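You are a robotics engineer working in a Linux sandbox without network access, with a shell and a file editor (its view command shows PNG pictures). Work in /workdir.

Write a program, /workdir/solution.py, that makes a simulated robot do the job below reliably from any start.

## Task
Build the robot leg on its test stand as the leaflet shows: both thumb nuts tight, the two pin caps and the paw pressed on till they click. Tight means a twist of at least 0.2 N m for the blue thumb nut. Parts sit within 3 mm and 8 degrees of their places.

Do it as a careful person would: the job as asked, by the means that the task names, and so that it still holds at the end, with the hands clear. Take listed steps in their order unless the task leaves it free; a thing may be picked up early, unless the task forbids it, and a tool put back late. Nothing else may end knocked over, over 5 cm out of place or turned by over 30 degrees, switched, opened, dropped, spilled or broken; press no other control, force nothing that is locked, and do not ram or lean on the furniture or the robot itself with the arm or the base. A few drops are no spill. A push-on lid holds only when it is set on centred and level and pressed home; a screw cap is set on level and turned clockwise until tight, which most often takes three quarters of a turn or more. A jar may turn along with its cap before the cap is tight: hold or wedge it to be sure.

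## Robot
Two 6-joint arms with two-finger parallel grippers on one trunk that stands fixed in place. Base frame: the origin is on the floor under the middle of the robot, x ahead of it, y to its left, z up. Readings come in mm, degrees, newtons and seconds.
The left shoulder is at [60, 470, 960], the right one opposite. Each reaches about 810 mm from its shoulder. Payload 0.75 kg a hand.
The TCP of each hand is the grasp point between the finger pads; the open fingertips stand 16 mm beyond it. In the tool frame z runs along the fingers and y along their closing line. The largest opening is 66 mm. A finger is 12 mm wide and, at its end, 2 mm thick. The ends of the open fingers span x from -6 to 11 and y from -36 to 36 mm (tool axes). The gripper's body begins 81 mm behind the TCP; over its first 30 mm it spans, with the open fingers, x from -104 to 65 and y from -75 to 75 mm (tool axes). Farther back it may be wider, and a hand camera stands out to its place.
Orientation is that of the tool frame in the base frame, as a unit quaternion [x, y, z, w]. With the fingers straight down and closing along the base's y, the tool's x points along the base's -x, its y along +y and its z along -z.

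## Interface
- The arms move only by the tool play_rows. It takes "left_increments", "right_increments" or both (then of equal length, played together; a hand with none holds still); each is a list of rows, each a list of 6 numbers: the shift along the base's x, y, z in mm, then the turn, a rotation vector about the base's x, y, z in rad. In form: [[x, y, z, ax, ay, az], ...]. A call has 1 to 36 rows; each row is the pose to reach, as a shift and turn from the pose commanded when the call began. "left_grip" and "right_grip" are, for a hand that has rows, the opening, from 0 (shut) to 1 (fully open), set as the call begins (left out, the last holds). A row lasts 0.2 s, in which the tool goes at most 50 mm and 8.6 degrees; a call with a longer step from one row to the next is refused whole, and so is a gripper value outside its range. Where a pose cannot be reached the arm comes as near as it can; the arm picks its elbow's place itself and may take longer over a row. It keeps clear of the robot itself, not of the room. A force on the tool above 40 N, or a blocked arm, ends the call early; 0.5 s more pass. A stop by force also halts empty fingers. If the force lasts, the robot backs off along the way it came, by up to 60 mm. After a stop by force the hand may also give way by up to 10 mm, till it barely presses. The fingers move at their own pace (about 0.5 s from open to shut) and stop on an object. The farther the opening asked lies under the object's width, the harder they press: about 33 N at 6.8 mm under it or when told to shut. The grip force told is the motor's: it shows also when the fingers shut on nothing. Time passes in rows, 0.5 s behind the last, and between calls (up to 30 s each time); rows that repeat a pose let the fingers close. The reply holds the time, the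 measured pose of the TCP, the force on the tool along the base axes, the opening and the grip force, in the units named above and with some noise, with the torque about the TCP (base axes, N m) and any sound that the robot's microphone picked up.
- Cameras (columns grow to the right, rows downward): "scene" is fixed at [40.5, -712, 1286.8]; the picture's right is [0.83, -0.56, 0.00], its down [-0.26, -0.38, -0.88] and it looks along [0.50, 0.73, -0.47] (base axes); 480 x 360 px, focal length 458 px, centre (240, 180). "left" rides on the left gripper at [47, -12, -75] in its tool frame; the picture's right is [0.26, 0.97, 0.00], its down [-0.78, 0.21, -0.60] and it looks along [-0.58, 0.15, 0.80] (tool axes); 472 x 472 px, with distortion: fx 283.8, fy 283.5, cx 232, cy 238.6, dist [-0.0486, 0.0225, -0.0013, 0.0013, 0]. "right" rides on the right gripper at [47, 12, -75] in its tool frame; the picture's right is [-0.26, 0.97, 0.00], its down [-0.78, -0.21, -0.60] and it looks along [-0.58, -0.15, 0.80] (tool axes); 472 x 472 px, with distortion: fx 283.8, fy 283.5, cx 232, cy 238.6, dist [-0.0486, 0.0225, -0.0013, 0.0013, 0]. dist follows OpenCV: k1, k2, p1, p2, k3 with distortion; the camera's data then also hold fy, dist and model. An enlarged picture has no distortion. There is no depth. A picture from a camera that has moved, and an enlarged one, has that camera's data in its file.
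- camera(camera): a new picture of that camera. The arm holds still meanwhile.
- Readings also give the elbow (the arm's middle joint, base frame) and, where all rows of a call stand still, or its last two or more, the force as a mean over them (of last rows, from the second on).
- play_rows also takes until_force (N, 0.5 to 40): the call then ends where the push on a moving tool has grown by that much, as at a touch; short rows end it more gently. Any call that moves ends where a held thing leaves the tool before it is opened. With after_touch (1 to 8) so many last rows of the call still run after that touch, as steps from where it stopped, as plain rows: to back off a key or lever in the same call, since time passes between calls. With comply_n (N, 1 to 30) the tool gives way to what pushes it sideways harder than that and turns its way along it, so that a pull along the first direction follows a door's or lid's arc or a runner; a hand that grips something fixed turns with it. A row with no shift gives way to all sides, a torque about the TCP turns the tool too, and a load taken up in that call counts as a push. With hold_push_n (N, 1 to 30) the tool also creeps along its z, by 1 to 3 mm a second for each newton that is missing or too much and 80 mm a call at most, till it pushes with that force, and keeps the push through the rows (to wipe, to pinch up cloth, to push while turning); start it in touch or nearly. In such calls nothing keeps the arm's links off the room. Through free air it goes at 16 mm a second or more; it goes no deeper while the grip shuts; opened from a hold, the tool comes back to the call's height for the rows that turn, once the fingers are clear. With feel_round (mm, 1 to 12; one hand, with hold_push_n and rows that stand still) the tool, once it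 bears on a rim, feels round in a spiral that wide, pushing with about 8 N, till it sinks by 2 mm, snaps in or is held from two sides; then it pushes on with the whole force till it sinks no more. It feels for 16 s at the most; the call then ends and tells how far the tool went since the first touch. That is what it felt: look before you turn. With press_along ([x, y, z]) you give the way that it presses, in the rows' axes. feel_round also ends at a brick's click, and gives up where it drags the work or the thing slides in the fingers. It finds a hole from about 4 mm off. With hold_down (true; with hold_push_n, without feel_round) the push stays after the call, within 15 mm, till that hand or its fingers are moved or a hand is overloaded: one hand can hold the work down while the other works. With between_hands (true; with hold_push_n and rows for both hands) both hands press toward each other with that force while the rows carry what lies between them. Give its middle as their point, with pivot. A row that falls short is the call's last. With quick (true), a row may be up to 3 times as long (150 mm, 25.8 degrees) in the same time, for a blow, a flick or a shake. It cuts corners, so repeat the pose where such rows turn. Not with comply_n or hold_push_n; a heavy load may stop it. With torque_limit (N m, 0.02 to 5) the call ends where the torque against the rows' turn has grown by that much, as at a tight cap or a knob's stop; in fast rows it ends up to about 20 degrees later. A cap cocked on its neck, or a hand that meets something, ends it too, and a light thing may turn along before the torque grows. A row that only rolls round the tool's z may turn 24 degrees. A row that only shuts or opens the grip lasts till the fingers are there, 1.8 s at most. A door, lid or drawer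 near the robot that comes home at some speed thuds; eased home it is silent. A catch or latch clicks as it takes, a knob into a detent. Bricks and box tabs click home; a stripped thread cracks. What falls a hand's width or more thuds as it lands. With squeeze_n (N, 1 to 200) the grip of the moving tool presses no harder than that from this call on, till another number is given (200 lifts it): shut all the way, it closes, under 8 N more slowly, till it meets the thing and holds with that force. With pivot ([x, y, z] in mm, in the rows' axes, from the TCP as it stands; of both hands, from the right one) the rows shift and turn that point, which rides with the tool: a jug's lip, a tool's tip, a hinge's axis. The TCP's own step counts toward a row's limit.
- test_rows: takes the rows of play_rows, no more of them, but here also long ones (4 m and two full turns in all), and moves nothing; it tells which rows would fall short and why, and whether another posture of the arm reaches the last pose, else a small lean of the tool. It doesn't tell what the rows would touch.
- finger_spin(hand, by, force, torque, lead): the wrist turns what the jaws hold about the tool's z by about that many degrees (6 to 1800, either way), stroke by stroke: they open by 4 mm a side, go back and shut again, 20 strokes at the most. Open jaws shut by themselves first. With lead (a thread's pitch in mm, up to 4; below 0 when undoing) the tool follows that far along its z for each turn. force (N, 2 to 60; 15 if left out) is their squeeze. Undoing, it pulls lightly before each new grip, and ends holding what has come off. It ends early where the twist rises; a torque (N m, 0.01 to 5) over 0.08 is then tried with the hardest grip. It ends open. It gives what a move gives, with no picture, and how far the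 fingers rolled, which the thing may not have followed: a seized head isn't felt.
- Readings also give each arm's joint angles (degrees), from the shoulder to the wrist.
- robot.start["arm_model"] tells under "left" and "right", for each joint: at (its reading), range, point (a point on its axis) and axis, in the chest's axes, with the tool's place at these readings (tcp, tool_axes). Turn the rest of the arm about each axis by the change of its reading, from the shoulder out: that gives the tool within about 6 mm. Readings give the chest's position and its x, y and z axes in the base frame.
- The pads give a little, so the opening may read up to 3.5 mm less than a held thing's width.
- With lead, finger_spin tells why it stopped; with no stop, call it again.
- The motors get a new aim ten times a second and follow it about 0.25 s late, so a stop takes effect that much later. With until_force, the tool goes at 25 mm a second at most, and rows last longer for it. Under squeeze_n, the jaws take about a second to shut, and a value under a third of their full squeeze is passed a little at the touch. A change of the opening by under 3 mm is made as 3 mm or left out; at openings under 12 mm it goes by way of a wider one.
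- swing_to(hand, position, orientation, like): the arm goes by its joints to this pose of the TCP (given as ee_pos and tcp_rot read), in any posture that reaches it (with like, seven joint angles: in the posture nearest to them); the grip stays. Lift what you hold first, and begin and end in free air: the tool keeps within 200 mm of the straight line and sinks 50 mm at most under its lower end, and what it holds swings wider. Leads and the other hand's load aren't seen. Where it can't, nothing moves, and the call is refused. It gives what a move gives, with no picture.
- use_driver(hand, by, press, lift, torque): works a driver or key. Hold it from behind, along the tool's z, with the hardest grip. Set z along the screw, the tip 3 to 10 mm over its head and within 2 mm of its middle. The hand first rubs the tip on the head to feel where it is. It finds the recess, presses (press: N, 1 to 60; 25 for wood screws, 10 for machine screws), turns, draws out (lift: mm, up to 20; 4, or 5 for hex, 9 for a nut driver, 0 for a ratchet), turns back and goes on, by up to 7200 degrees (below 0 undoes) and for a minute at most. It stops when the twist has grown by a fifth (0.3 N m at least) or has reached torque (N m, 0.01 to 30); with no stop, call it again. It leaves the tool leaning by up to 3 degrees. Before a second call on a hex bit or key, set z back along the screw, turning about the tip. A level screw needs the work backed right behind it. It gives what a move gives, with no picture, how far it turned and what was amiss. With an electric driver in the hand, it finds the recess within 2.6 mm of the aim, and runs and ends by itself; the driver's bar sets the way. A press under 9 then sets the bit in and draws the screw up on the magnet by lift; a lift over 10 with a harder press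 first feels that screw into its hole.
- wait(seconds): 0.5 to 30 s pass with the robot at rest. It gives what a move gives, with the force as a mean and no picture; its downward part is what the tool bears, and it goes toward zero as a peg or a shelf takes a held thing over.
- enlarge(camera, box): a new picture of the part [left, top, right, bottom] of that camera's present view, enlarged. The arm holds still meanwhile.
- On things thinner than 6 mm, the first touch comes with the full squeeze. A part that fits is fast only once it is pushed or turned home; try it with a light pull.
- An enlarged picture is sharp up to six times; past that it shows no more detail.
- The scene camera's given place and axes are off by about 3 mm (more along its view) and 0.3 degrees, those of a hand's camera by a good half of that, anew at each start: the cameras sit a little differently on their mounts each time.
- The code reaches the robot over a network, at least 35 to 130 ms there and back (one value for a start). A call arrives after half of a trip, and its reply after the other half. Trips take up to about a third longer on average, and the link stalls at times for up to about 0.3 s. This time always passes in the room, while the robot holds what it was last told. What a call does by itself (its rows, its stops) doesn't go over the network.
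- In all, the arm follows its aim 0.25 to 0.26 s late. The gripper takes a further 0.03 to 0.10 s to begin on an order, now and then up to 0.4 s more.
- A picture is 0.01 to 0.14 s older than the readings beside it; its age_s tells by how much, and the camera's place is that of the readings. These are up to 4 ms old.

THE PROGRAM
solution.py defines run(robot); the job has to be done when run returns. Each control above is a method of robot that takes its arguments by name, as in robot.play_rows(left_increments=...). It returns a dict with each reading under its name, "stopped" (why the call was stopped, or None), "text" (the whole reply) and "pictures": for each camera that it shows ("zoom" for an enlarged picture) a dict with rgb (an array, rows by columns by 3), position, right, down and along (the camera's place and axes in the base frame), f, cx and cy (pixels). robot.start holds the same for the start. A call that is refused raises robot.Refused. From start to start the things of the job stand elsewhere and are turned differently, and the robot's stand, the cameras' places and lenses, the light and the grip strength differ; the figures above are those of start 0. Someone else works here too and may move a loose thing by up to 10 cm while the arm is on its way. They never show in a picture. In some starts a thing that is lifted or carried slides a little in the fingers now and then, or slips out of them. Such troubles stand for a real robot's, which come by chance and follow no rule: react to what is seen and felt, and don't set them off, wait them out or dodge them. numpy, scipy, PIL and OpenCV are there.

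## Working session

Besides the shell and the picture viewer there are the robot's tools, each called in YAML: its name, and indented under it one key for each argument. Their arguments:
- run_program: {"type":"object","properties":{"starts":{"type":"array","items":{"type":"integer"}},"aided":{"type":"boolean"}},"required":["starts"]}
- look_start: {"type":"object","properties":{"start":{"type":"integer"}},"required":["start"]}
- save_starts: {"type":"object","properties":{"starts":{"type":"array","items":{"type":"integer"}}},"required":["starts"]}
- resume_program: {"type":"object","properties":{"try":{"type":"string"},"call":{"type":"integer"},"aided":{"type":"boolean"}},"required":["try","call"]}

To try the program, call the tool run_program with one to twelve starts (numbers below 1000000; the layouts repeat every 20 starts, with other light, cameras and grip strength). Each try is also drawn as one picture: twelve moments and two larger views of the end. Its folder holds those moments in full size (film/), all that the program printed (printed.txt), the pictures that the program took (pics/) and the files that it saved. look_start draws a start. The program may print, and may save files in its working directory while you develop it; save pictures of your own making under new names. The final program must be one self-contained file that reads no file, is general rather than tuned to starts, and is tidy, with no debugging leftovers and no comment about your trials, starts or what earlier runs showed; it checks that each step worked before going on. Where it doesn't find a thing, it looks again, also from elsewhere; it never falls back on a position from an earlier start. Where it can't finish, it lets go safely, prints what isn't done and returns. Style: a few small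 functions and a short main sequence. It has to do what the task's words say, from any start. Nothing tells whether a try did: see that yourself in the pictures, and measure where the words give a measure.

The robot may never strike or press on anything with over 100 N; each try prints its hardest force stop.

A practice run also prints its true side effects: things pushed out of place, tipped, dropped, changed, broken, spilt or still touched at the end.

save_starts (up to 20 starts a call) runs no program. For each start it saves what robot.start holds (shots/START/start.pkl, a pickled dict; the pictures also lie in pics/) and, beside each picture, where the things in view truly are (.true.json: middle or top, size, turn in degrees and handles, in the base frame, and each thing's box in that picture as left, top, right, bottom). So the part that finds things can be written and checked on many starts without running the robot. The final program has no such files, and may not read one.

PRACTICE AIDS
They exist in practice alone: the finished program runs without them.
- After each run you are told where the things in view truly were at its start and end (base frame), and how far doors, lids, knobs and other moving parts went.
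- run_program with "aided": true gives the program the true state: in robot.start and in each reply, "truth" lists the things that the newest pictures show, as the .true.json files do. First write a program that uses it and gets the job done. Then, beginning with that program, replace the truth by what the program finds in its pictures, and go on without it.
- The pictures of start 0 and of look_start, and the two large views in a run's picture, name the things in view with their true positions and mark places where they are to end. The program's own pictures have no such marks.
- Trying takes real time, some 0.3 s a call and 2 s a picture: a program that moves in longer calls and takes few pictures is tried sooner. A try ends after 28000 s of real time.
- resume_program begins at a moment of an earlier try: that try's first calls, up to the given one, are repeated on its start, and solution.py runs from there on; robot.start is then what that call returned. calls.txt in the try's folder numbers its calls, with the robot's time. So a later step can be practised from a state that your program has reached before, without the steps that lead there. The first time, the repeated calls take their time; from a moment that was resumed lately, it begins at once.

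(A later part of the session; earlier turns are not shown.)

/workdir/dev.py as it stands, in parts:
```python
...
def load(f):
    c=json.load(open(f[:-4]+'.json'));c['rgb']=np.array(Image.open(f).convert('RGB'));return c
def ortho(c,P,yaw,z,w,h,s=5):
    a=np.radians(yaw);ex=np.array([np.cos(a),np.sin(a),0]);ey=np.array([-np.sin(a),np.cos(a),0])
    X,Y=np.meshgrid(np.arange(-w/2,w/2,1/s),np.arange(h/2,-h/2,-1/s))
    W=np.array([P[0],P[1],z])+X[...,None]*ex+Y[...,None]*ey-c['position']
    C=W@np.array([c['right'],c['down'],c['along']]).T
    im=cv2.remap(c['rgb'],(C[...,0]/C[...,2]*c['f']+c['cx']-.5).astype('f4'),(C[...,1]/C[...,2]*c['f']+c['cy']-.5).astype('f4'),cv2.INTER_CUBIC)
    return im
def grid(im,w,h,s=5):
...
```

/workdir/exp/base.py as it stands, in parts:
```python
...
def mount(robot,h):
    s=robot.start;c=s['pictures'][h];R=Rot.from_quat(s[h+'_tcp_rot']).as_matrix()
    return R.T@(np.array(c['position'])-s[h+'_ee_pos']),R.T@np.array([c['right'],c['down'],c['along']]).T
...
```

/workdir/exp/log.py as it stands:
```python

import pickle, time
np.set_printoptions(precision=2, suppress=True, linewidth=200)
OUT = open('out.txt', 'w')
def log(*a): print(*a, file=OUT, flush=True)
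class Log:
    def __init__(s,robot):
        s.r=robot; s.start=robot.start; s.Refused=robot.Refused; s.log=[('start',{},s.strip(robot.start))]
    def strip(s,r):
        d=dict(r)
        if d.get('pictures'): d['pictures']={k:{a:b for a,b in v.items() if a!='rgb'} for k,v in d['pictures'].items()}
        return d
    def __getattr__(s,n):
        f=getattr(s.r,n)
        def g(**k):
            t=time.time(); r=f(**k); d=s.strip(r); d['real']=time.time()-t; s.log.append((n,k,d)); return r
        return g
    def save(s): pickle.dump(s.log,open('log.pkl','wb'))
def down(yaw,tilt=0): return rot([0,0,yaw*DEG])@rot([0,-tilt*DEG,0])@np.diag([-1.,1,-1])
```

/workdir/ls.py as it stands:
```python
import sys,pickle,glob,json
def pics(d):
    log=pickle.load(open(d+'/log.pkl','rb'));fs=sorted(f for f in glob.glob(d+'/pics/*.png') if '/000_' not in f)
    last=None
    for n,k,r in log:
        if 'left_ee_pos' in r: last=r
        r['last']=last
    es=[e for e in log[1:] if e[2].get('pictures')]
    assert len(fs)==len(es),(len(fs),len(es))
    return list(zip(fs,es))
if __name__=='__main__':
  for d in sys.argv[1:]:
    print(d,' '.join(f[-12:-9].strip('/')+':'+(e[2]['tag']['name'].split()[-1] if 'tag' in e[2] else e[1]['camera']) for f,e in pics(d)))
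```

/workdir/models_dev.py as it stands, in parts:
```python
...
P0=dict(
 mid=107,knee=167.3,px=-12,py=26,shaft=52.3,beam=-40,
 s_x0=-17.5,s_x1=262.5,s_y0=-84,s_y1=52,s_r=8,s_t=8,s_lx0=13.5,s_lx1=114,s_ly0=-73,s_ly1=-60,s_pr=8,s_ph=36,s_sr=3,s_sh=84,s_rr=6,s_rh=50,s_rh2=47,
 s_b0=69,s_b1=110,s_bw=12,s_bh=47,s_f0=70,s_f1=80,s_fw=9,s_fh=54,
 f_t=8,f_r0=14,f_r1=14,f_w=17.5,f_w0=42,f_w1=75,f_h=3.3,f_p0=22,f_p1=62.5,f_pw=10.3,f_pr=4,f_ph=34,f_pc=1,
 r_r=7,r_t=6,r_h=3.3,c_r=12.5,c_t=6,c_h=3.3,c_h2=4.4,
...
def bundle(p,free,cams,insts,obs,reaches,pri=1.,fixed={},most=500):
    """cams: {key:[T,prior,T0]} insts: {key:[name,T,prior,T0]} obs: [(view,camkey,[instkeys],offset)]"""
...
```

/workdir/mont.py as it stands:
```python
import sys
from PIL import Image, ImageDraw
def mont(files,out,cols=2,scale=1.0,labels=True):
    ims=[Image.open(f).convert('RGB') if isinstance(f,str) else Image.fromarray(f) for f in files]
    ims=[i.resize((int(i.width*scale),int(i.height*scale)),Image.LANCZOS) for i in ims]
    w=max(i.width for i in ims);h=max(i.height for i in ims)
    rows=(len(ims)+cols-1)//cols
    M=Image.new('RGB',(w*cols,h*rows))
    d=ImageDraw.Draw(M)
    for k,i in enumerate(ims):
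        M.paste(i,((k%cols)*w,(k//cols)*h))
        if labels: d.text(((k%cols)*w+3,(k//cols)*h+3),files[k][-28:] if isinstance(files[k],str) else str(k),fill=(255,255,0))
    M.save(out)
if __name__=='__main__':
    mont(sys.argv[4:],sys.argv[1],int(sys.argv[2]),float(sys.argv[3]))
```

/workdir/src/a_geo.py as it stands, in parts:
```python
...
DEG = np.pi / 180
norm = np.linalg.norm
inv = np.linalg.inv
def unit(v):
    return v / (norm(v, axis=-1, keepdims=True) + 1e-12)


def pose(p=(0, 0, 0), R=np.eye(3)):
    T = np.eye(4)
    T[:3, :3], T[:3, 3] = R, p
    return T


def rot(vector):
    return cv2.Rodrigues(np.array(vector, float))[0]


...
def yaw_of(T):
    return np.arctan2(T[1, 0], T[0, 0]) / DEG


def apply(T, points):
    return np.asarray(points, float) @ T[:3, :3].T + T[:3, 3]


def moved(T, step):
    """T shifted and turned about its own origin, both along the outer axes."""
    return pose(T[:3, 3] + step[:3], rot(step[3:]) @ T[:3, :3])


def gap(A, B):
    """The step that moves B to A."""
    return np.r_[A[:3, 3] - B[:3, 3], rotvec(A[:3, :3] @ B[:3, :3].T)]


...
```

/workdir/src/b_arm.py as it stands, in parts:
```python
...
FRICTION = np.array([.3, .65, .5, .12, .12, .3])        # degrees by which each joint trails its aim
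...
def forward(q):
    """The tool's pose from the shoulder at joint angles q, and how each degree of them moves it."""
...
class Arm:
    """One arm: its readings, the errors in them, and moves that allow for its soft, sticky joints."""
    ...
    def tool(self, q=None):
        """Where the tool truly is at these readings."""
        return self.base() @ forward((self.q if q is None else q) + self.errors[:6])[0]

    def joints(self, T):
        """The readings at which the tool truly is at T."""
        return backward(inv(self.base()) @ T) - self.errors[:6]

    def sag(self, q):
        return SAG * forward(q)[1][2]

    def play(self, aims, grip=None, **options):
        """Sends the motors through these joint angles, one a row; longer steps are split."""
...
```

```bash
cd /workdir; cat > exp/e9.py <<'E'
from scipy.optimize import lsq_linear
def run(robot):
    robot=Log(robot)
    try:
        L=Arm(robot,'left');R=Arm(robot,'right')
        R.play([R.joints(pose((300,-400,1100),down(0)))])
        A=L
        def step(T,kind):
            q=A.q;J=forward(q)[1];e=gap(T,A.tool())
            W=np.array([1,1,.5,1/DEG*.7,1/DEG*.7,1/DEG*.7])
            dq=np.linalg.solve(J,e)
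            if kind in(1,2,3):
                lo=np.where(A.way>0,0,-9.);hi=np.where(A.way<0,0,9.);lo[3:]=-9;hi[3:]=9
                r=lsq_linear(J*W[:,None],e*W,(lo,hi),method='bvls')
                if norm(r.fun)<.8: dq=r.x
            mv=abs(dq)*norm(J*W[:,None],axis=0)>.15
            A.way=np.where(mv,np.sign(dq),A.way)
            if kind==3:
                side=np.where(mv,A.way,A.side_)
                aim=A.aim+dq*mv+(side-A.side_)*FRICTION*.8;A.side_=side
            else: aim=q+dq*mv+A.sag(q)+A.trim+A.way*FRICTION*np.where(mv,1,.5)
            n=5 if kind>=2 else 1
            A.play([A.aim+(aim-A.aim)*(i+1)/n for i in range(n)]+[aim]);A.aim=aim
            A.trim+=.4*np.clip(q+dq-A.q,-.3,.3)*mv
        for kind in range(4):
            E=[]
            for p,yaw,tilt in (((430,100,900),-45,15),((560,60,900),120,-30),((330,380,880),70,0)):
                T=pose(p,down(yaw,tilt));U=moved(T,np.r_[0,0,40,0,0,0]);A.play([A.joints(U)]);A.trim*=0
                q=A.joints(moved(T,np.r_[0,0,14,0,0,0]));A.way=A.side_=np.sign(q-A.q);A.aim=q+A.sag(q)+A.way*FRICTION;A.play([A.aim]*2)
                for i,h in enumerate([11,9,7,5,3,2,2,2,0,-2,-4]):
                    G=moved(T,np.r_[0,0,h,0,0,0]);step(G,kind);g=gap(A.tool(),G);log(kind,h,g[:3],g[3:]/DEG,A.way,A.trim)
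                    if i>2: E.append(np.r_[g[:3],g[3:]/DEG])
            print(kind,np.sqrt(np.mean(np.square(E),0)))
    finally: robot.save()
E
cat src/a_geo.py src/b_arm.py exp/log.py exp/e9.py > solution.py
```

```text
(no output)
```

run_program:
  starts: [7]
  aided: true

```text
start 7: the program ran to its end; ended at 253 s after 157 calls; force stops 0; side effects: none; picture: runs/012_start7/film.png
truly, at the start (base frame, mm): leg test stand middle [391.0, 108.0, 782.0], turned -86.0 degrees; dark thigh frame middle [303.0, 396.0, 776.0], turned -90.0 degrees; purple knee servo middle [384.0, -127.0, 773.0], turned -29.0 degrees; orange crank middle [314.0, -86.0, 761.0], turned 137.0 degrees; small knee bearing middle [268.0, 11.0, 743.0], turned -171.0 degrees; small knee bearing middle [368.0, -196.0, 754.0], turned -126.0 degrees; pale shin middle [493.0, 393.0, 765.0], turned -50.0 degrees; orange link rod middle [361.0, 395.0, 762.0], turned -90.0 degrees; aluminium spacer middle [279.0, -256.0, 761.0], turned -25.0 degrees; aluminium spacer middle [261.0, -25.0, 750.0], turned -109.0 degrees; white thigh cover middle [417.0, 396.0, 762.0], turned -90.0 degrees; white pin cap middle [443.0, -128.0, 756.0], turned 104.0 degrees; white pin cap middle [348.0, -309.0, 756.0], turned -106.0 degrees; blue thumb nut middle [501.0, -107.0, 758.0], turned -102.0 degrees; blue thumb nut middle [477.0, -303.0, 758.0], turned -90.0 degrees; black rubber paw middle [275.0, -301.0, 760.0], turned 73.0 degrees
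truly, at the end (base frame, mm): leg test stand middle [391.0, 108.0, 782.0], turned -86.0 degrees; dark thigh frame middle [303.0, 396.0, 776.0], turned -90.0 degrees; purple knee servo middle [384.0, -127.0, 773.0], turned -29.0 degrees; orange crank middle [314.0, -86.0, 761.0], turned 137.0 degrees; small knee bearing middle [268.0, 11.0, 743.0], turned -171.0 degrees; small knee bearing middle [368.0, -196.0, 754.0], turned -126.0 degrees; pale shin middle [493.0, 393.0, 765.0], turned -50.0 degrees; orange link rod middle [361.0, 395.0, 762.0], turned -90.0 degrees; aluminium spacer middle [279.0, -256.0, 761.0], turned -25.0 degrees; aluminium spacer middle [261.0, -25.0, 750.0], turned -109.0 degrees; white thigh cover middle [417.0, 396.0, 762.0], turned -90.0 degrees; white pin cap middle [443.0, -128.0, 756.0], turned 104.0 degrees; white pin cap middle [348.0, -309.0, 756.0], turned -106.0 degrees; blue thumb nut middle [501.0, -107.0, 758.0], turned -102.0 degrees; blue thumb nut middle [477.0, -303.0, 758.0], turned -90.0 degrees; black rubber paw middle [275.0, -301.0, 760.0], turned 73.0 degrees
0 [0.59 0.43 1.23 0.13 0.19 0.13]
1 [0.62 0.49 1.55 0.22 0.24 0.19]
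2 [0.76 0.78 1.65 0.45 0.4  0.19]
3 [0.7  0.66 2.12 0.47 0.33 0.25]
```

```bash
cd /workdir; cut -c1-60 runs/012*/out.txt | pr -2 -t -w 130 -l 200
```

```text
0 11 [ 0.5 -0.1 -0.4] [ 0.13  0.02 -0.05] [-1.	1. -1. -1. -	 2 11 [ 0.3  0.7 -1. ] [ 0.21 -0.4  -0.05] [-1.	 1.  1.	 1. -
0 9 [ 0.7 -0.2	0.4] [-0.05 -0.17 -0.2 ] [-1. -1.  1. -1. -1	 2 9 [-0.2  1.1 -2.9] [ 0.51 -0.26  0.01] [-1.	1.  1. -1. -1
0 7 [-1.   0.5 -1.9] [ 0.18  0.12 -0.06] [-1.  1.  1. -1. -1	 2 7 [ 0.6 -0.5 -0.5] [-0.05 -0.42 -0.07] [-1.	1.  1. -1. -1
0 5 [1.2 0.6 0.9] [ 0.14 -0.23	0.08] [ 1.  1. -1. -1. -1. -	 2 5 [-0.3 -0.6	 1. ] [ 0.03 -0.19  0.07] [-1.	1.  1. -1.  1
0 3 [ 0.6 -0.1	0.8] [-0.09 -0.14  0.16] [-1.  1.  1. -1. -1	 2 3 [ 0.2 -0.2	 1. ] [ 0.1  -0.35 -0.06] [-1.	1.  1.	1. -1
0 2 [-0.1  0.2 -0.2] [-0.09 -0.14  0.16] [-1.  1.  1. -1. -1	 2 2 [ 0.1 -0.2	 0.5] [ 0.07 -0.47 -0.16] [-1.	1.  1.	1. -1
0 2 [-0.2  0.7 -0.8] [0.17 0.14 0.09] [ 1.  1. -1. -1.	1.	 2 2 [-0.5  1.9 -2. ] [ 0.66 -0.04  0.52] [-1.	1.  1.	1.  1
0 2 [ 0.7 -0.2	0.2] [-0.09 -0.14  0.16] [-1. -1. -1. -1. -1	 2 2 [ 0.2 -1.8	 2.1] [-0.03 -0.04  0.05] [ 1. -1. -1. -1. -1
0 0 [ 0.1 -0.6 -1.4] [-0.14  0.02  0.18] [-1.  1.  1. -1. -1	 2 0 [ 1.2  0.5 -0.1] [ 0.01 -0.32 -0.18] [ 1.	1.  1. -1. -1
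0 -2 [0.8 0.3 0.5] [ 0.03 -0.19	 0.07] [-1.  1.	 1.  1. -1.	 2 -2 [-0.4  0.7  0.4] [-0.05  0.08 -0.33] [ 1.	 1.  1. -1. -
0 -4 [ 0.2 -0.4 -0.4] [-0.03 -0.04  0.05] [-1.	1.  1. -1. -	 2 -4 [-0.7 -0.3 -1. ] [-0.3   0.44 -0.13] [ 1.	 1.  1. -1. -
0 11 [-0.3 -0.4 -1.8] [ 0.15  0.04 -0.23] [ 1. -1.  1.	1. -	 2 11 [ 0.3  0.1 -0.9] [-0.08  0.21 -0.03] [ 1. -1.  1. -1. -
0 9 [-0.7 -0.7 -0.3] [-0.06  0.13 -0.34] [ 1. -1.  1. -1. -1	 2 9 [ 0.6 -1.	 2.1] [-0.4   0.1  -0.11] [ 1. -1.  1. -1. -1
0 7 [-0.2 -0.4 -2.2] [-0.18 -0.02 -0.16] [ 1. -1.  1.  1. -1	 2 7 [ 0.2 -0.6	 1.4] [-0.4   0.1  -0.11] [ 1. -1.  1.	1. -1
0 5 [ 0.1  0.  -0.4] [-0.06 -0.26 -0.15] [-1.  1. -1.  1.  1	 2 5 [-0.6 -0.2 -3.1] [-0.47 -0.02 -0.15] [ 1. -1.  1.	1. -1
0 3 [ 0.2 -0.1	1.7] [-0.06 -0.26 -0.15] [-1.  1. -1.  1.  1	 2 3 [ 0.7 -0.3 -0.2] [-0.56 -0.51 -0.31] [ 1. -1.  1.	1. -1
0 2 [-0.1 -0.1	0.9] [-0.22 -0.25 -0.  ] [-1.  1.  1.  1. -1	 2 2 [-0.7  1.3 -3.3] [-0.21 -0.01 -0.06] [ 1. -1.  1.	1.  1
0 2 [-0.1 -0.2	2.3] [-0.16 -0.2  -0.17] [-1.  1. -1.  1.  1	 2 2 [-1.7 -0.1 -2. ] [-0.75  0.34  0.15] [ 1. -1.  1. -1. -1
0 2 [ 0.4 -0.5	1.6] [-0.16 -0.2  -0.17] [-1.  1. -1.  1.  1	 2 2 [ 1.5 -0.4	 1. ] [-0.95 -0.8   0.01] [ 1. -1.  1.	1. -1
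0 0 [ 0.5  0.4 -0.2] [ 0.11 -0.19 -0.08] [-1.  1.  1.  1. -1	 2 0 [ 1.7 -0.3	 1.6] [-0.95 -0.8   0.01] [ 1. -1.  1. -1. -1
0 -2 [-0.2 -0.5 -1.6] [-0.19  0.14  0.17] [-1.	1.  1. -1. -	 2 -2 [-0.7  0.3 -1. ] [-0.97 -0.44 -0.24] [ 1. -1.  1. -1. -
0 -4 [-0.2  0.7 -2. ] [0.18 0.06 0.14] [-1.  1.	 1.  1. -1.	 2 -4 [0.6 1.3 3.2] [-0.03 -0.27 -0.24] [-1.  1. -1.  1.  1.
0 11 [ 0.7  0.6 -1.1] [-0.23  0.12 -0.11] [-1. -1.  1.	1. -	 2 11 [-0.1 -0.8 -1.2] [0.05 0.73 0.05] [-1.  1.  1.  1.  1.
0 9 [1.3 0.4 0.1] [ 0.1	 -0.35	0.05] [-1. -1.	1.  1. -1. -	 2 9 [-0.2 -0.4 -2.1] [0.02 0.57 0.05] [-1.  1.	 1.  1. -1. -
0 7 [-0.7 -0.7 -3.4] [-0.01  0.41  0.3 ] [-1.  1.  1. -1. -1	 2 7 [-0.6 -0.3 -1.5] [0.02 0.57 0.05] [-1.  1.	 1.  1. -1. -
0 5 [ 0.1  0.3 -0.5] [ 0.09  0.07 -0.2 ] [ 1. -1.  1.  1. -1	 2 5 [ 0.2  0.6 -1.1] [ 0.31  0.36 -0.2 ] [-1.	1.  1.	1. -1
0 3 [-0.5  0.4 -1. ] [ 0.22  0.29 -0.2 ] [ 1.  1.  1. -1. -1	 2 3 [ 0.4  0.3 -0.2] [ 0.28  0.2  -0.2 ] [-1.	1.  1. -1. -1
0 2 [0.	 0.2 1.2] [ 0.07 -0.09	0.05] [ 1. -1.	1. -1. -1.	 2 2 [-0.2  0.5 -1. ] [ 0.28  0.2  -0.2 ] [-1.	1.  1. -1. -1
0 2 [-1.4 -1.  -1.8] [-0.2   0.28  0.05] [ 1.  1.  1. -1. -1	 2 2 [-0.7  0.7 -2.5] [ 0.34  0.52 -0.11] [-1.	1.  1. -1. -1
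0 2 [ 0.1 -0.1	1.4] [-0.06 -0.32 -0.11] [ 1. -1. -1.  1.  1	 2 2 [-0.5 -1.2 -1.6] [-0.2   0.28 -0.11] [-1. -1.  1. -1. -1
0 0 [-0.6  0.2 -1.9] [-0.   -0.	  -0.11] [ 1.  1.  1. -1. -1	 2 0 [-0.1 -0.2	 1.2] [ 0.04 -0.25 -0.11] [-1. -1.  1.	1. -1
0 -2 [ 1.4 -0.5 -0.7] [ 0.03  0.16 -0.11] [ 1.	1. -1. -1. -	 2 -2 [-0.3 -0.	  0.2] [-0.14 -0.8  -0.11] [-1. -1.  1.	 1. -
0 -4 [ 0.5 -0.2	 1.1] [-0.03 -0.16 -0.11] [ 1. -1.  1. -1. -	 2 -4 [-0.1  0.3 -1.4] [0.19 0.13 0.05] [ 1.  1. -1. -1.  1.
1 11 [ 0.   0.5 -1.4] [ 0.2  -0.13 -0.03] [-1.	1.  1.	1. -	 3 11 [-0.2 -0.4  0.7] [ 0.03 -0.19  0.07] [-1.	 1.  1.	 1. -
1 9 [ 0.2  0.2 -0.5] [ 0.18 -0.13  0.07] [-1.  1.  1. -1. -1	 3 9 [-0.5 -0.1	 0. ] [0.27 0.08 0.06] [-1.  1.	 1.  1. -1.
1 7 [-0.1 -0.1 -0.7] [0.12 0.02 0.05] [-1.  1.	1. -1. -1. -	 3 7 [-0.2  0.6	 0.5] [ 0.46 -0.12 -0.11] [-1.	1.  1.	1. -1
1 5 [-0.2 -0.1	1.2] [0.12 0.02 0.05] [-1.  1.	1. -1. -1. -	 3 5 [ 0.  -0.2 -0.4] [ 0.28 -0.3  -0.27] [-1.	1.  1. -1. -1
1 3 [ 0.4 -0.7	1. ] [-0.23 -0.2   0.15] [-1.  1.  1.  1. -1	 3 3 [ 0.1 -0.6 -0.5] [-0.03 -0.27  0.32] [-1.	1.  1. -1. -1
1 2 [-0.1  0.5 -1. ] [ 0.17 -0.12  0.18] [-1.  1.  1.  1.  1	 3 2 [-0.5  0.9 -0.6] [ 0.43 -0.09  0.24] [-1.	1.  1.	1.  1
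1 2 [-0.3  0.  -1. ] [-0.04 -0.02  0.19] [-1.  1.  1. -1. -1	 3 2 [-0.4 -1.3 -0.8] [-0.21 -0.07  0.4 ] [-1.	1.  1. -1. -1
1 2 [-0.2  0.  -1. ] [-0.04 -0.02  0.19] [-1.  1.  1.  1. -1	 3 2 [-0.9  0.8 -1.7] [ 0.43 -0.09  0.24] [-1.	1.  1.	1.  1
1 0 [ 0.2 -0.5	0.7] [-0.23 -0.2   0.15] [-1.  1.  1.  1. -1	 3 0 [0.6 0.  0.4] [ 0.3  -0.42	 0.11] [-1.  1.	 1.  1. -1. -
1 -2 [ 0.3 -0.	 0.4] [ 0.17 -0.11  0.22] [-1.	1.  1.	1. -	 3 -2 [ 1.2 -0.5  1.1] [ 0.25 -0.52  0.22] [-1.	 1.  1. -1. -
1 -4 [ 0.  -0.2 -0.4] [0.26 0.1	 0.21] [-1.  1.	 1. -1. -1.	 3 -4 [ 0.1 -0.5  0.8] [ 0.07 -0.31  0.34] [-1.	 1.  1. -1. -
1 11 [ 0.7 -1.3	 0.9] [-0.23 -0.16 -0.29] [ 1.	1.  1. -1. -	 3 11 [0.1 0.2 1.6] [-0.1   0.18 -0.09] [ 1. -1.  1. -1. -1.
1 9 [ 0.5 -1.	2.5] [-0.13 -0.21 -0.27] [ 1.  1.  1.  1. -1	 3 9 [0.9 0.3 0.1] [-0.48 -0.36	 0.19] [ 1. -1.	 1. -1. -1.
1 7 [ 0.9  0.6 -0.7] [-0.06  0.03 -0.05] [ 1.  1.  1.  1. -1	 3 7 [-0.8  0.1 -1.5] [-0.64 -0.21 -0.4 ] [ 1. -1.  1. -1. -1
1 5 [0.4 0.7 0.8] [-0.15  0.09 -0.08] [ 1.  1.	1. -1. -1.	 3 5 [0.5 1.1 0.8] [-0.66 -0.39	 0.28] [ 1. -1.	 1.  1. -1. -
1 3 [ 0.   1.2 -2.7] [-0.16  0.13  0.08] [ 1.  1.  1. -1. -1	 3 3 [1.1 0.1 3.4] [-0.96 -0.47	 0.25] [ 1. -1.	 1. -1. -1.
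1 2 [-0.3 -0.9 -0.6] [-0.68 -0.06 -0.44] [ 1.  1.  1. -1. -1	 3 2 [-1.6  0.5 -4.5] [-1.13 -0.34 -0.39] [ 1. -1.  1. -1. -1
1 2 [-2.3  0.5 -2.8] [-0.34  0.58 -0.32] [ 1.  1.  1.  1.  1	 3 2 [0.7 0.1 6.6] [-0.07 -0.21	 0.01] [-1.  1. -1.  1.	 1. -
1 2 [0.9 0.2 2. ] [-0.04 -0.23 -0.09] [-1.  1. -1.  1.	1. -	 3 2 [ 0.7 -0.6	 3.6] [-0.01 -0.12 -0.01] [-1.	1. -1. -1.  1
1 0 [ 0.1 -1.	2. ] [ 0.07 -0.04 -0.12] [-1.  1. -1.  1.  1	 3 0 [-0.5 -0.8 -2.5] [0.27 0.71 0.22] [-1.  1. -1. -1.	 1. -
1 -2 [-0.3 -0.3 -0.5] [0.23 0.48 0.37] [-1.  1. -1.  1.	 1.	 3 -2 [ 0.2  0.3 -0.9] [0.73 0.57 0.21] [-1.  1. -1.  1.  1.
1 -4 [ 0.5 -0.1	 1.4] [0.44 0.07 0.23] [-1.  1. -1.  1. -1.	 3 -4 [-0.3 -0.5 -0.1] [ 0.69  0.37 -0.54] [-1.	 1. -1. -1. -
1 11 [ 1.  -0.2	 0. ] [-0.04  0.25 -0.11] [ 1.	1.  1. -1. -	 3 11 [-0.8  1.3 -1.7] [ 0.4   0.42 -0.36] [-1.	 1.  1.	 1. -
1 9 [ 0.1 -0.1 -0.9] [-0.04  0.25 -0.11] [ 1.  1.  1. -1. -1	 3 9 [-0.9 -0.9 -0.8] [-0.32  0.06  0.21] [-1.	1.  1. -1. -1
1 7 [-0.5  0.3 -1.1] [-0.04  0.25 -0.11] [ 1.  1.  1. -1. -1	 3 7 [-0.6  0.5	 1. ] [0.09 0.07 0.05] [-1.  1.	 1.  1. -1. -
1 5 [-0.1  0.2 -3. ] [-0.04  0.25 -0.11] [ 1.  1.  1. -1. -1	 3 5 [0.2 0.1 0.8] [ 0.09  0.07 -0.11] [-1.  1.	 1. -1. -1. -
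1 3 [-0.6  0.3 -1.9] [ 0.06  0.32 -0.11] [ 1.  1.  1. -1. -1	 3 3 [ 1.5 -1.2	 0.5] [ 0.07 -0.09 -0.11] [-1.	1.  1. -1. -1
1 2 [-0.3  0.2 -1.1] [ 0.06  0.32 -0.11] [ 1.  1.  1. -1. -1	 3 2 [-0.5 -0.6 -0.7] [ 0.16 -0.03 -0.11] [-1.	1.  1.	1. -1
1 2 [ 0.5 -0.  -1.2] [-0.07  0.09 -0.11] [ 1.  1.  1. -1. -1	 3 2 [ 0.   0.7 -1. ] [ 0.45 -0.24 -0.11] [-1.	1.  1.	1. -1
1 2 [ 0.4  0.  -1.3] [-0.07  0.09 -0.11] [ 1.  1.  1. -1.  1	 3 2 [-0.7 -0.8 -1.6] [ 0.04 -0.25  0.21] [-1.	1.  1. -1. -1
1 0 [-0.4  0.1 -0.6] [-0.07  0.09  0.05] [ 1.  1.  1. -1. -1	 3 0 [-0.3  0.6	 0.2] [ 0.45 -0.24  0.05] [-1.	1.  1.	1. -1
1 -2 [-0.6  0.4 -2.5] [0.06 0.32 0.05] [ 1.  1.	 1. -1. -1.	 3 -2 [0.3 0.2 0.6] [ 0.42 -0.4	  0.21] [-1.  1.  1. -1. -1.
1 -4 [-0.9  0.6 -1.2] [-0.01  0.41  0.05] [ 1.	1.  1. -1. -	 3 -4 [-0.2  0.4  0.2] [ 0.57 -0.02  0.05] [-1.	 1.  1. -1. -
```

```bash
cd /workdir
python3 mont.py v/a.png 4 0.85 $(ls runs/006_start18/pics/*zoom.png | awk -F/ '{n=substr($4,1,3)+0; if(n>=47&&n<=100)print}' | sed -n '1p;2p;3p;4p;6p;7p;8p;11p;13p;14p;15p;16p')
```

```text
(no output)
```

View /workdir/v/a.png

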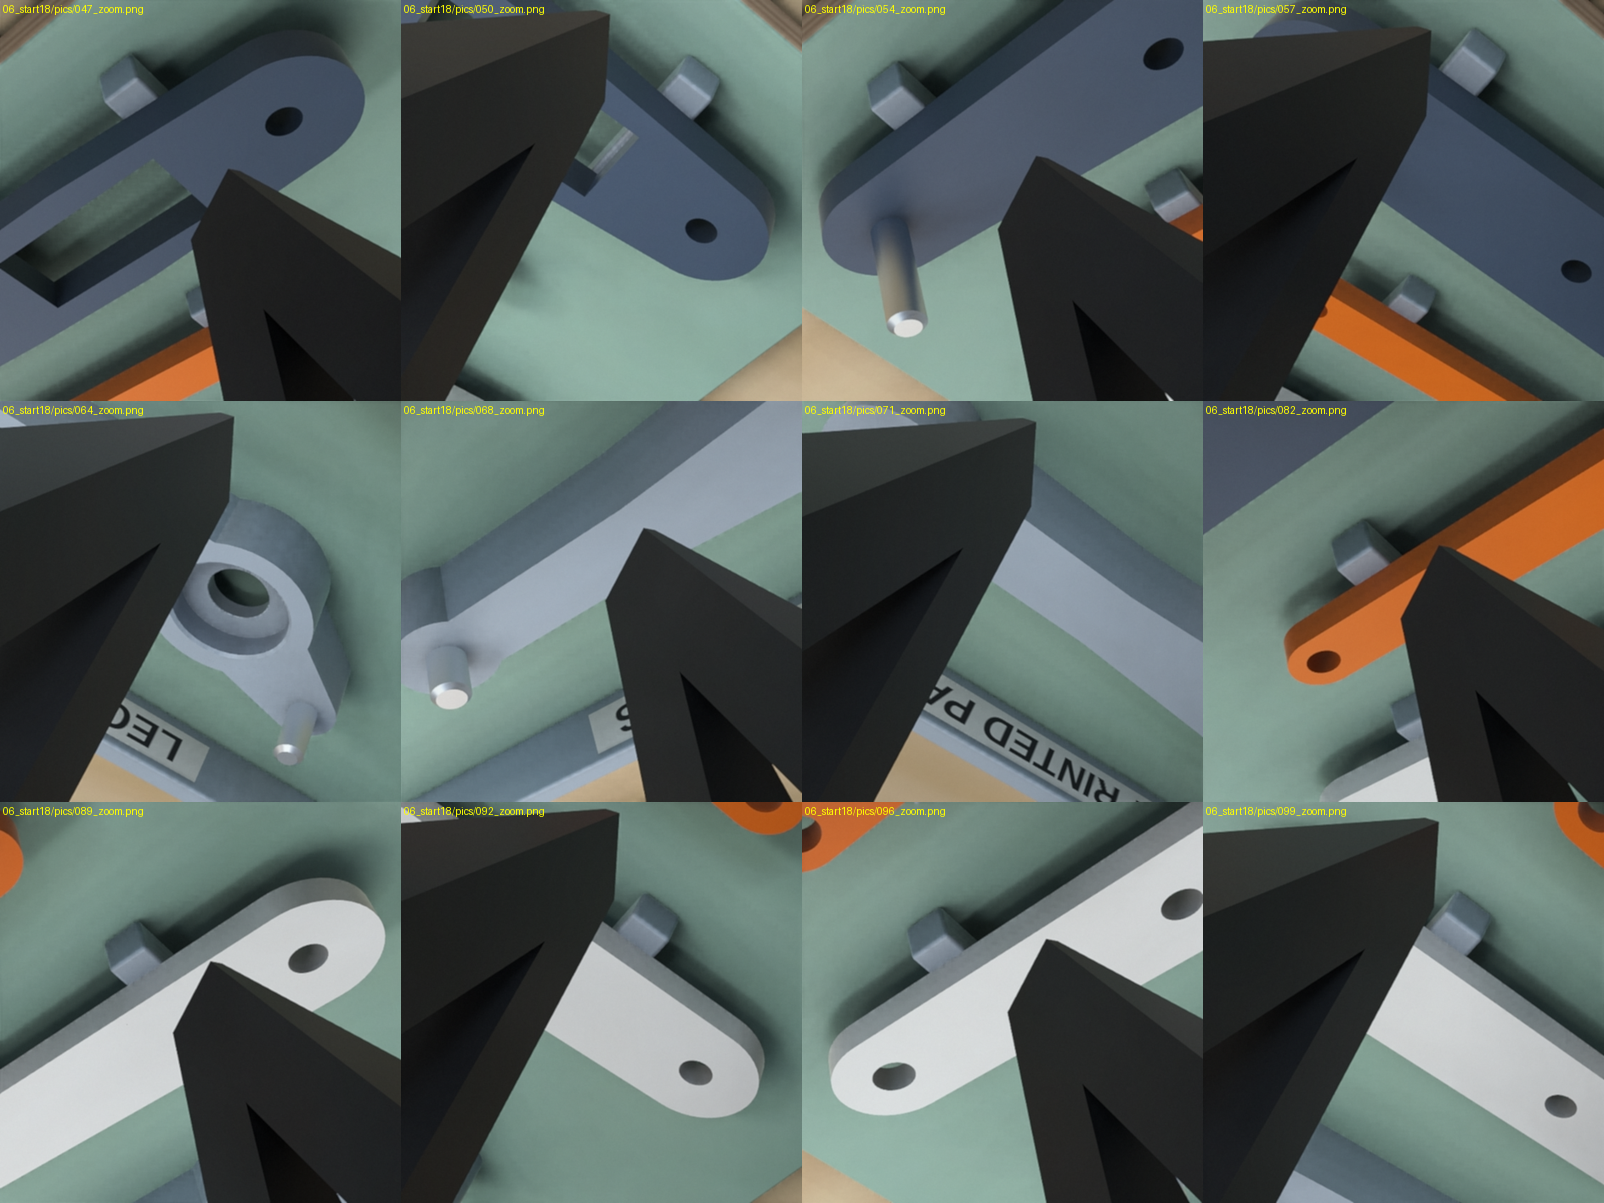

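```bash
cd /workdir; cat > an.py <<'E'
from dev import *
from models_dev import *
p,cams,insts,obs,reads=pickle.load(open('b1.pkl','rb'))
print({k:round(v,1) for k,v in p.items() if k[:2] in('L_','R_')})
ims=[]
for d in sorted(glob.glob('runs/00[78]*')):
    P=pics(d);T=cams[d,'scene'][0]
    c=load(P[1][0]);c.update(position=T[:3,3],right=T[:3,0],down=T[:3,1],along=T[:3,2])
    ims.append(grid(ortho(c,[450,-200],0,751,480,440,1.1),480,440,1.1))
mont(ims,'v/a.png',3)
E
python3 an.py
```

```text
{'L_x': np.float64(124.9), 'L_y': np.float64(140.0), 'L_t': np.float64(11.0), 'L_rw': np.float64(5.7), 'L_rh': np.float64(26.5), 'R_x': np.float64(125.9), 'R_y': np.float64(141.7), 'R_rw': np.float64(6.1), 'R_rh': np.float64(26.0)}
```

View /workdir/v/a.png

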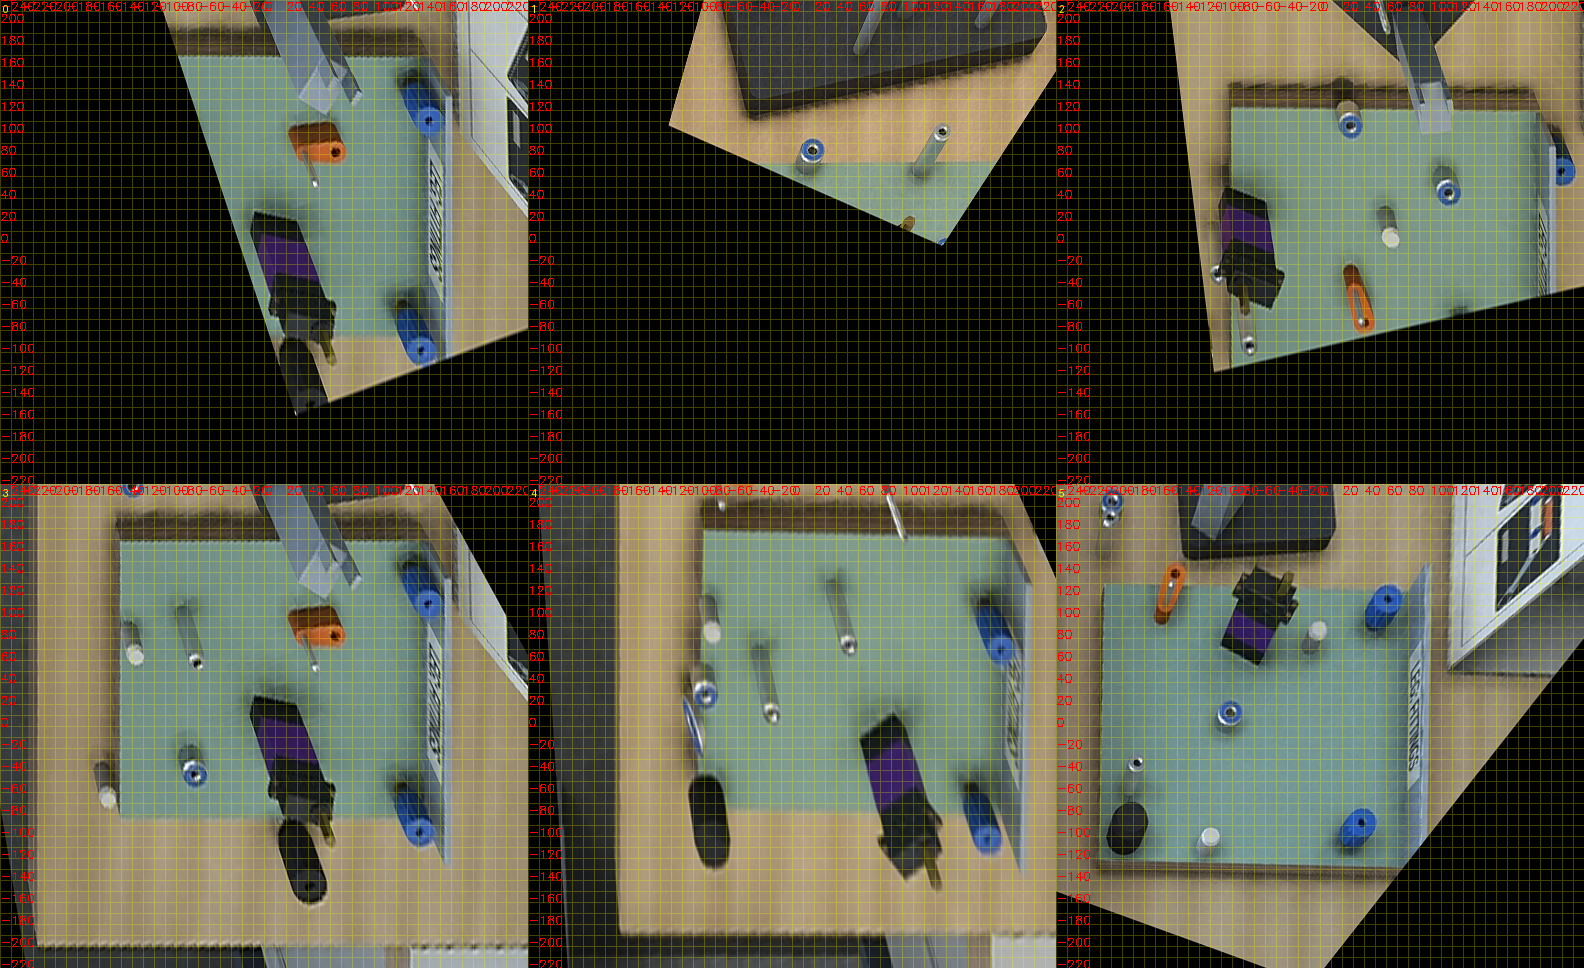

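```bash
cd /workdir; cat > bund3.py <<'E'
from dev import *
from models_dev import *
p,cams,insts,obs,reads=pickle.load(open('b1.pkl','rb'))
fx=dict(L_t=11,f_pc=1,n_pc=1,n_qc=1,k_pc=1,b_c=.7,a_c=.8,p_c=1.4,t_c=1,L_x=125,L_y=140,R_x=125,R_y=140,R_rw=6,L_rw=6)
p.update(fx);p.update({k:P0[k] for k in 'f_ph n_ph n_qh k_ph b_h p_h a_r a_h t_h w_h s_sh n_pr n_qr f_pr k_pr b_r p_r'.split()})
free=[k for k in p if k[:2]!='g_' and k not in fx]
obs=[o for o in obs if o[0].f>300 or o[1][1]=='left']
p=bundle(p,free,cams,insts,obs,[1.5,1,1,.7,.7,.5,.5,.5,.5],pri=.3,most=250)
pickle.dump((p,cams,insts,obs,reads),open('b2.pkl','wb'))
for k,v in insts.items():
    if v[0]=='frame':
        B=inv(insts[k[0],'L'][1]);print([(w[0],(B@w[1])[:3,3].round(1),round(yaw_of(B@w[1]),1)) for j,w in insts.items() if j[0]==k[0] and w[0] in('frame','rod','cover','shin')])
E
time python3 bund3.py
```

```text
mid=107.06 knee=167.07 px=-11.84 py=25.33 shaft=52.08 beam=-40.00 s_x0=-18.05(0.09) s_x1=261.98(0.12) s_y0=-85.08 s_y1=51.01 s_r=10.29(0.30) s_t=8.61 s_lx0=11.83(0.17) s_lx1=112.09(0.13) s_ly0=-73.70 s_ly1=-60.52 s_pr=8.04 s_ph=36.64(0.13) s_sr=2.94 s_sh=82.61(0.12) s_rr=6.01 s_rh=53.81(0.18) s_rh2=46.68(0.15) s_b0=67.24(0.09) s_b1=108.57(0.14) s_bw=13.33 s_bh=46.45(0.16) s_f0=67.11(0.11) s_f1=79.03(0.15) s_fw=9.03(0.09) s_fh=53.46(0.15) f_t=8.02(0.10) f_r0=14.04 f_r1=14.02 f_w=17.53 f_w0=41.05(0.82) f_w1=72.64(1.18) f_h=3.15 f_p0=21.69(0.11) f_p1=62.30(0.10) f_pw=10.30 f_pr=3.73 f_ph=33.39(0.18) r_r=7.07 r_t=5.86 r_h=3.18 c_r=12.57 c_t=5.98 c_h=3.15 c_h2=4.10 n_t=15.00(0.09) n_r=16.05 n_pk=11.19 n_l=7.08(0.10) n_lw=12.40(0.22) n_w0=13.09 n_w1=8.26 n_wx=55.04(0.41) n_len=99.84(0.08) n_fr=11.05 n_pr=2.66 n_ph=27.94(0.16) n_qr=3.97 n_qh=24.94(0.15) n_in=6.00(1.83) n_d=5.00(1.83) v_l=19.65 v_w=9.86 v_h=33.71(0.12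) v_fl=26.47 v_fw=9.19 v_f0=26.60(0.16) v_f1=29.28(0.12) v_sh=9.95 v_hr=4.64 v_top=43.16(0.17) v_dx=23.85 v_dy=4.96 v_dr=2.13 v_p0=5.67(0.13) v_p1=27.23(0.12) v_ha=-4.05(0.83) k_r0=9.54 k_r1=7.02 k_t=7.57(0.08) k_hr=4.73 k_pr=3.04 k_ph=20.45(0.13) k_ha=-2.12(1.34) b_r=11.08 b_h=6.85 b_o=9.24 b_i=6.03 b_b=3.90 a_r=7.60 a_h=19.99 a_b=3.25 p_r=8.04 p_h=10.50(0.09) p_b=3.79(0.26) t_r=12.99 t_h=14.90(0.13) t_z=5.80(0.14) t_cr=6.47(0.19) t_b=3.29 w_r=15.98 w_h=17.54(0.17) w_t=13.01 w_z=13.17(0.14) w_b=4.23 w_r0=15.89 L_rh=26.71(0.11) R_rh=27.47(0.11)
{'stand': np.float64(0.48), 'L': np.float64(0.45), 'servo': np.float64(0.29), 'crank': np.float64(0.28), 'spacer': np.float64(0.21), 'nut': np.float64(0.17), 'paw': np.float64(0.2), 'frame': np.float64(0.46), 'rod': np.float64(0.58), 'cover': np.float64(0.63), 'bearing': np.float64(0.23), 'cap': np.float64(0.19), 'shin': np.float64(0.44), 'R': np.float64(0.31)}
[('frame', array([ -90.8, -103. ,   18.9]), np.float64(0.3)), ('shin', array([-43.2,  83.4,  11.2]), np.float64(40.1)), ('rod', array([-64.4, -43.8,  18.9]), np.float64(0.2)), ('cover', array([-91. ,  11.8,  19. ]), np.float64(0.1))]
[('frame', array([ -83.5, -103.7,   18.8]), np.float64(-0.5)), ('shin', array([-35.9,  80.7,  11.3]), np.float64(39.0)), ('rod', array([-56.1, -44.6,  19. ]), np.float64(-0.1)), ('cover', array([-82.8,  10.9,  19. ]), np.float64(-0.4))]
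[('frame', array([ -85.2, -101.2,   19.2]), np.float64(0.3)), ('shin', array([-41.1,  83.2,  11. ]), np.float64(39.7)), ('rod', array([-62.6, -42.3,  18.9]), np.float64(0.0)), ('cover', array([-88.6,  13.2,  19. ]), np.float64(0.1))]
[('frame', array([ -84.2, -102.1,   19.1]), np.float64(0.0)), ('shin', array([-38.2,  82. ,  10.9]), np.float64(40.0)), ('rod', array([-57.7, -44. ,  19.2]), np.float64(0.0)), ('cover', array([-84.3,  12. ,  19.1]), np.float64(0.0))]
[('frame', array([ -84.3, -102. ,   19.1]), np.float64(0.0)), ('shin', array([-38.1,  82. ,  11. ]), np.float64(40.1)), ('rod', array([-57.7, -44. ,  19.2]), np.float64(0.0)), ('cover', array([-84.3,  12. ,  19.2]), np.float64(0.0))]
[('frame', array([ -84.2, -102. ,   19.2]), np.float64(-0.0)), ('shin', array([-38.,  82.,  11.]), np.float64(40.0)), ('rod', array([-57.6, -44. ,  19.3]), np.float64(-0.0)), ('cover', array([-84.2,  12. ,  19.2]), np.float64(-0.0))]
real	0m31.665s
user	0m32.667s
sys	0m0.502s
```

```bash
cd /workdir
cat > exp/e10.py <<'E'
def viewing(arm, point, distance, roll, lean):
    reach = point - arm.shoulder[:3, 3]
    heading = rot(Z * np.arctan2(reach[1], reach[0]))
    R = heading @ rot(np.r_[lean[1], -lean[0], 0] * DEG) @ rot(Z * roll * DEG) @ np.diag([-1., 1, -1])
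    return pose(point - R @ (unit(np.array([-.27, 0, 1])) * distance + arm.mount[:3, 3]), R)
SURVEY = {'left': [((440, 410), 330, 0, (0, 0)), ((430, 380), 300, 110, (0, -15)), ((470, 400), 300, -100, (20, 10)),
                   ((400, 130), 360, -20, (-5, 0)), ((470, 80), 330, 130, (20, 10)), ((440, 60), 340, -110, (15, -20)), ((540, 60), 360, 30, (15, 15)), ((330, 40), 330, 70, (5, -15))],
          'right': [((340, -240), 330, -40, (0, 0)), ((450, -280), 300, 100, (5, -15)), ((600, -230), 330, -20, (5, 0)), ((440, -170), 300, -130, (20, 15)),
                    ((340, -60), 330, 40, (0, -10)), ((460, 40), 360, 130, (25, 10)), ((580, -70), 340, -70, (15, 0)), ((450, -130), 330, -10, (-12, 0))]}
def run(robot):
    robot=Log(robot)
    try:
        L=Arm(robot,'left');R=Arm(robot,'right')
        def go(A,T):
            q=A.joints(T);A.play([q+A.sag(q)]*3)
        park=lambda A:go(A,pose((280,440*A.sign,1120),down(0)))
        park(R)
        for A in (L,R):
            for p,d,roll,lean in SURVEY[A.side]:
                go(A,viewing(A,np.array([*p,750.]),d,roll,lean));robot.enlarge(camera=A.side,box=[0,0,472,472])
                if A is R:
                    for t in robot.start['truth']:
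                        c=apply(inv(A.tool()@A.mount),t['centre']);u=c[:2]/c[2]*283+[232,238]
                        if t['size'][0]<60 and 40<u[0]<430 and 40<u[1]<190 and (t['tilt']>5 or t['name'].split()[-1] in ('spacer','cap')) and np.random.rand()<.6:
                            robot.enlarge(camera='right',box=np.r_[u-40,u+40].tolist())
            robot.enlarge(camera=A.side,box=[90,100,390,400] if A is L else [80,100,380,400])
            park(A)
    finally: robot.save()
E
cat src/a_geo.py src/b_arm.py exp/log.py exp/e10.py > solution.py
cat > an.py <<'E'
import pickle
exec(open('solution.py').read().replace("OUT = open('out.txt', 'w')",""))
class Rb: start=pickle.load(open('shots/0/start.pkl','rb'))
for s in('left','right'):
    A=Arm(Rb,s)
    for p,d,roll,lean in SURVEY[s]:
        T=viewing(A,np.array([*p,750.]),d,roll,lean);print(s,T[:3,3],A.joints(T))
E
python3 an.py
```

```text
left [403.42 428.53 993.09] [ -6.89  -1.1  104.24   0.    76.86   2.09]
left [434.29 402.57 965.54] [ -2.55   8.01  99.49 -15.18  75.94 -94.72]
left [412.36 400.86 958.95] [-18.07  -7.51 121.4   16.85  48.73  82.4 ]
left [ 408.5   160.9  1024.48] [-41.69  25.71  60.64   0.29  98.63  23.34]
left [366.79  68.81 973.6 ] [ -58.29   18.77   84.04   16.67   61.07 -150.76]
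left [502.16 168.5  973.91] [-25.53  31.66  63.9  -24.59  78.56 135.34]
left [400.94  73.43 988.43] [-56.24  26.04  69.45  19.11  74.62 -49.24]
left [331.83  95.94 990.09] [-47.3   19.15  78.8  -15.9   80.21 -56.95]
right [ 300.85 -252.19  993.09] [ 42.12  -4.98 108.7    0.    76.28  42.72]
right [ 436.83 -255.29  964.94] [ 36.82  14.65  90.43 -16.37  73.44 -84.66]
right [ 542.73 -253.81  988.6 ] [24.13 32.55 56.16 -0.01 86.3  20.17]
right [ 404.5  -228.41  955.7 ] [ 26.36   4.75 108.26  23.67  52.38 105.89]
right [321.1  -73.48 995.43] [ 60.81  24.16  69.12  -9.97  87.66 -34.37]
right [ 471.    -66.87 1004.61] [  39.36   29.33   62.5    16.2    66.28 -146.2 ]
right [486.96 -97.65 987.38] [41.44 33.42 56.05 -1.04 75.56 74.  ]
right [ 461.85 -127.14  996.22] [ 40.52  56.65   0.    -0.14 124.12   9.37]
```

```bash
cd /workdir; sed -i 's/((450, -130), 330, -10, (-12, 0))/((410, -170), 310, -10, (-8, 0))/' exp/e10.py; cat src/a_geo.py src/b_arm.py exp/log.py exp/e10.py > solution.py
```

```text
(no output)
```

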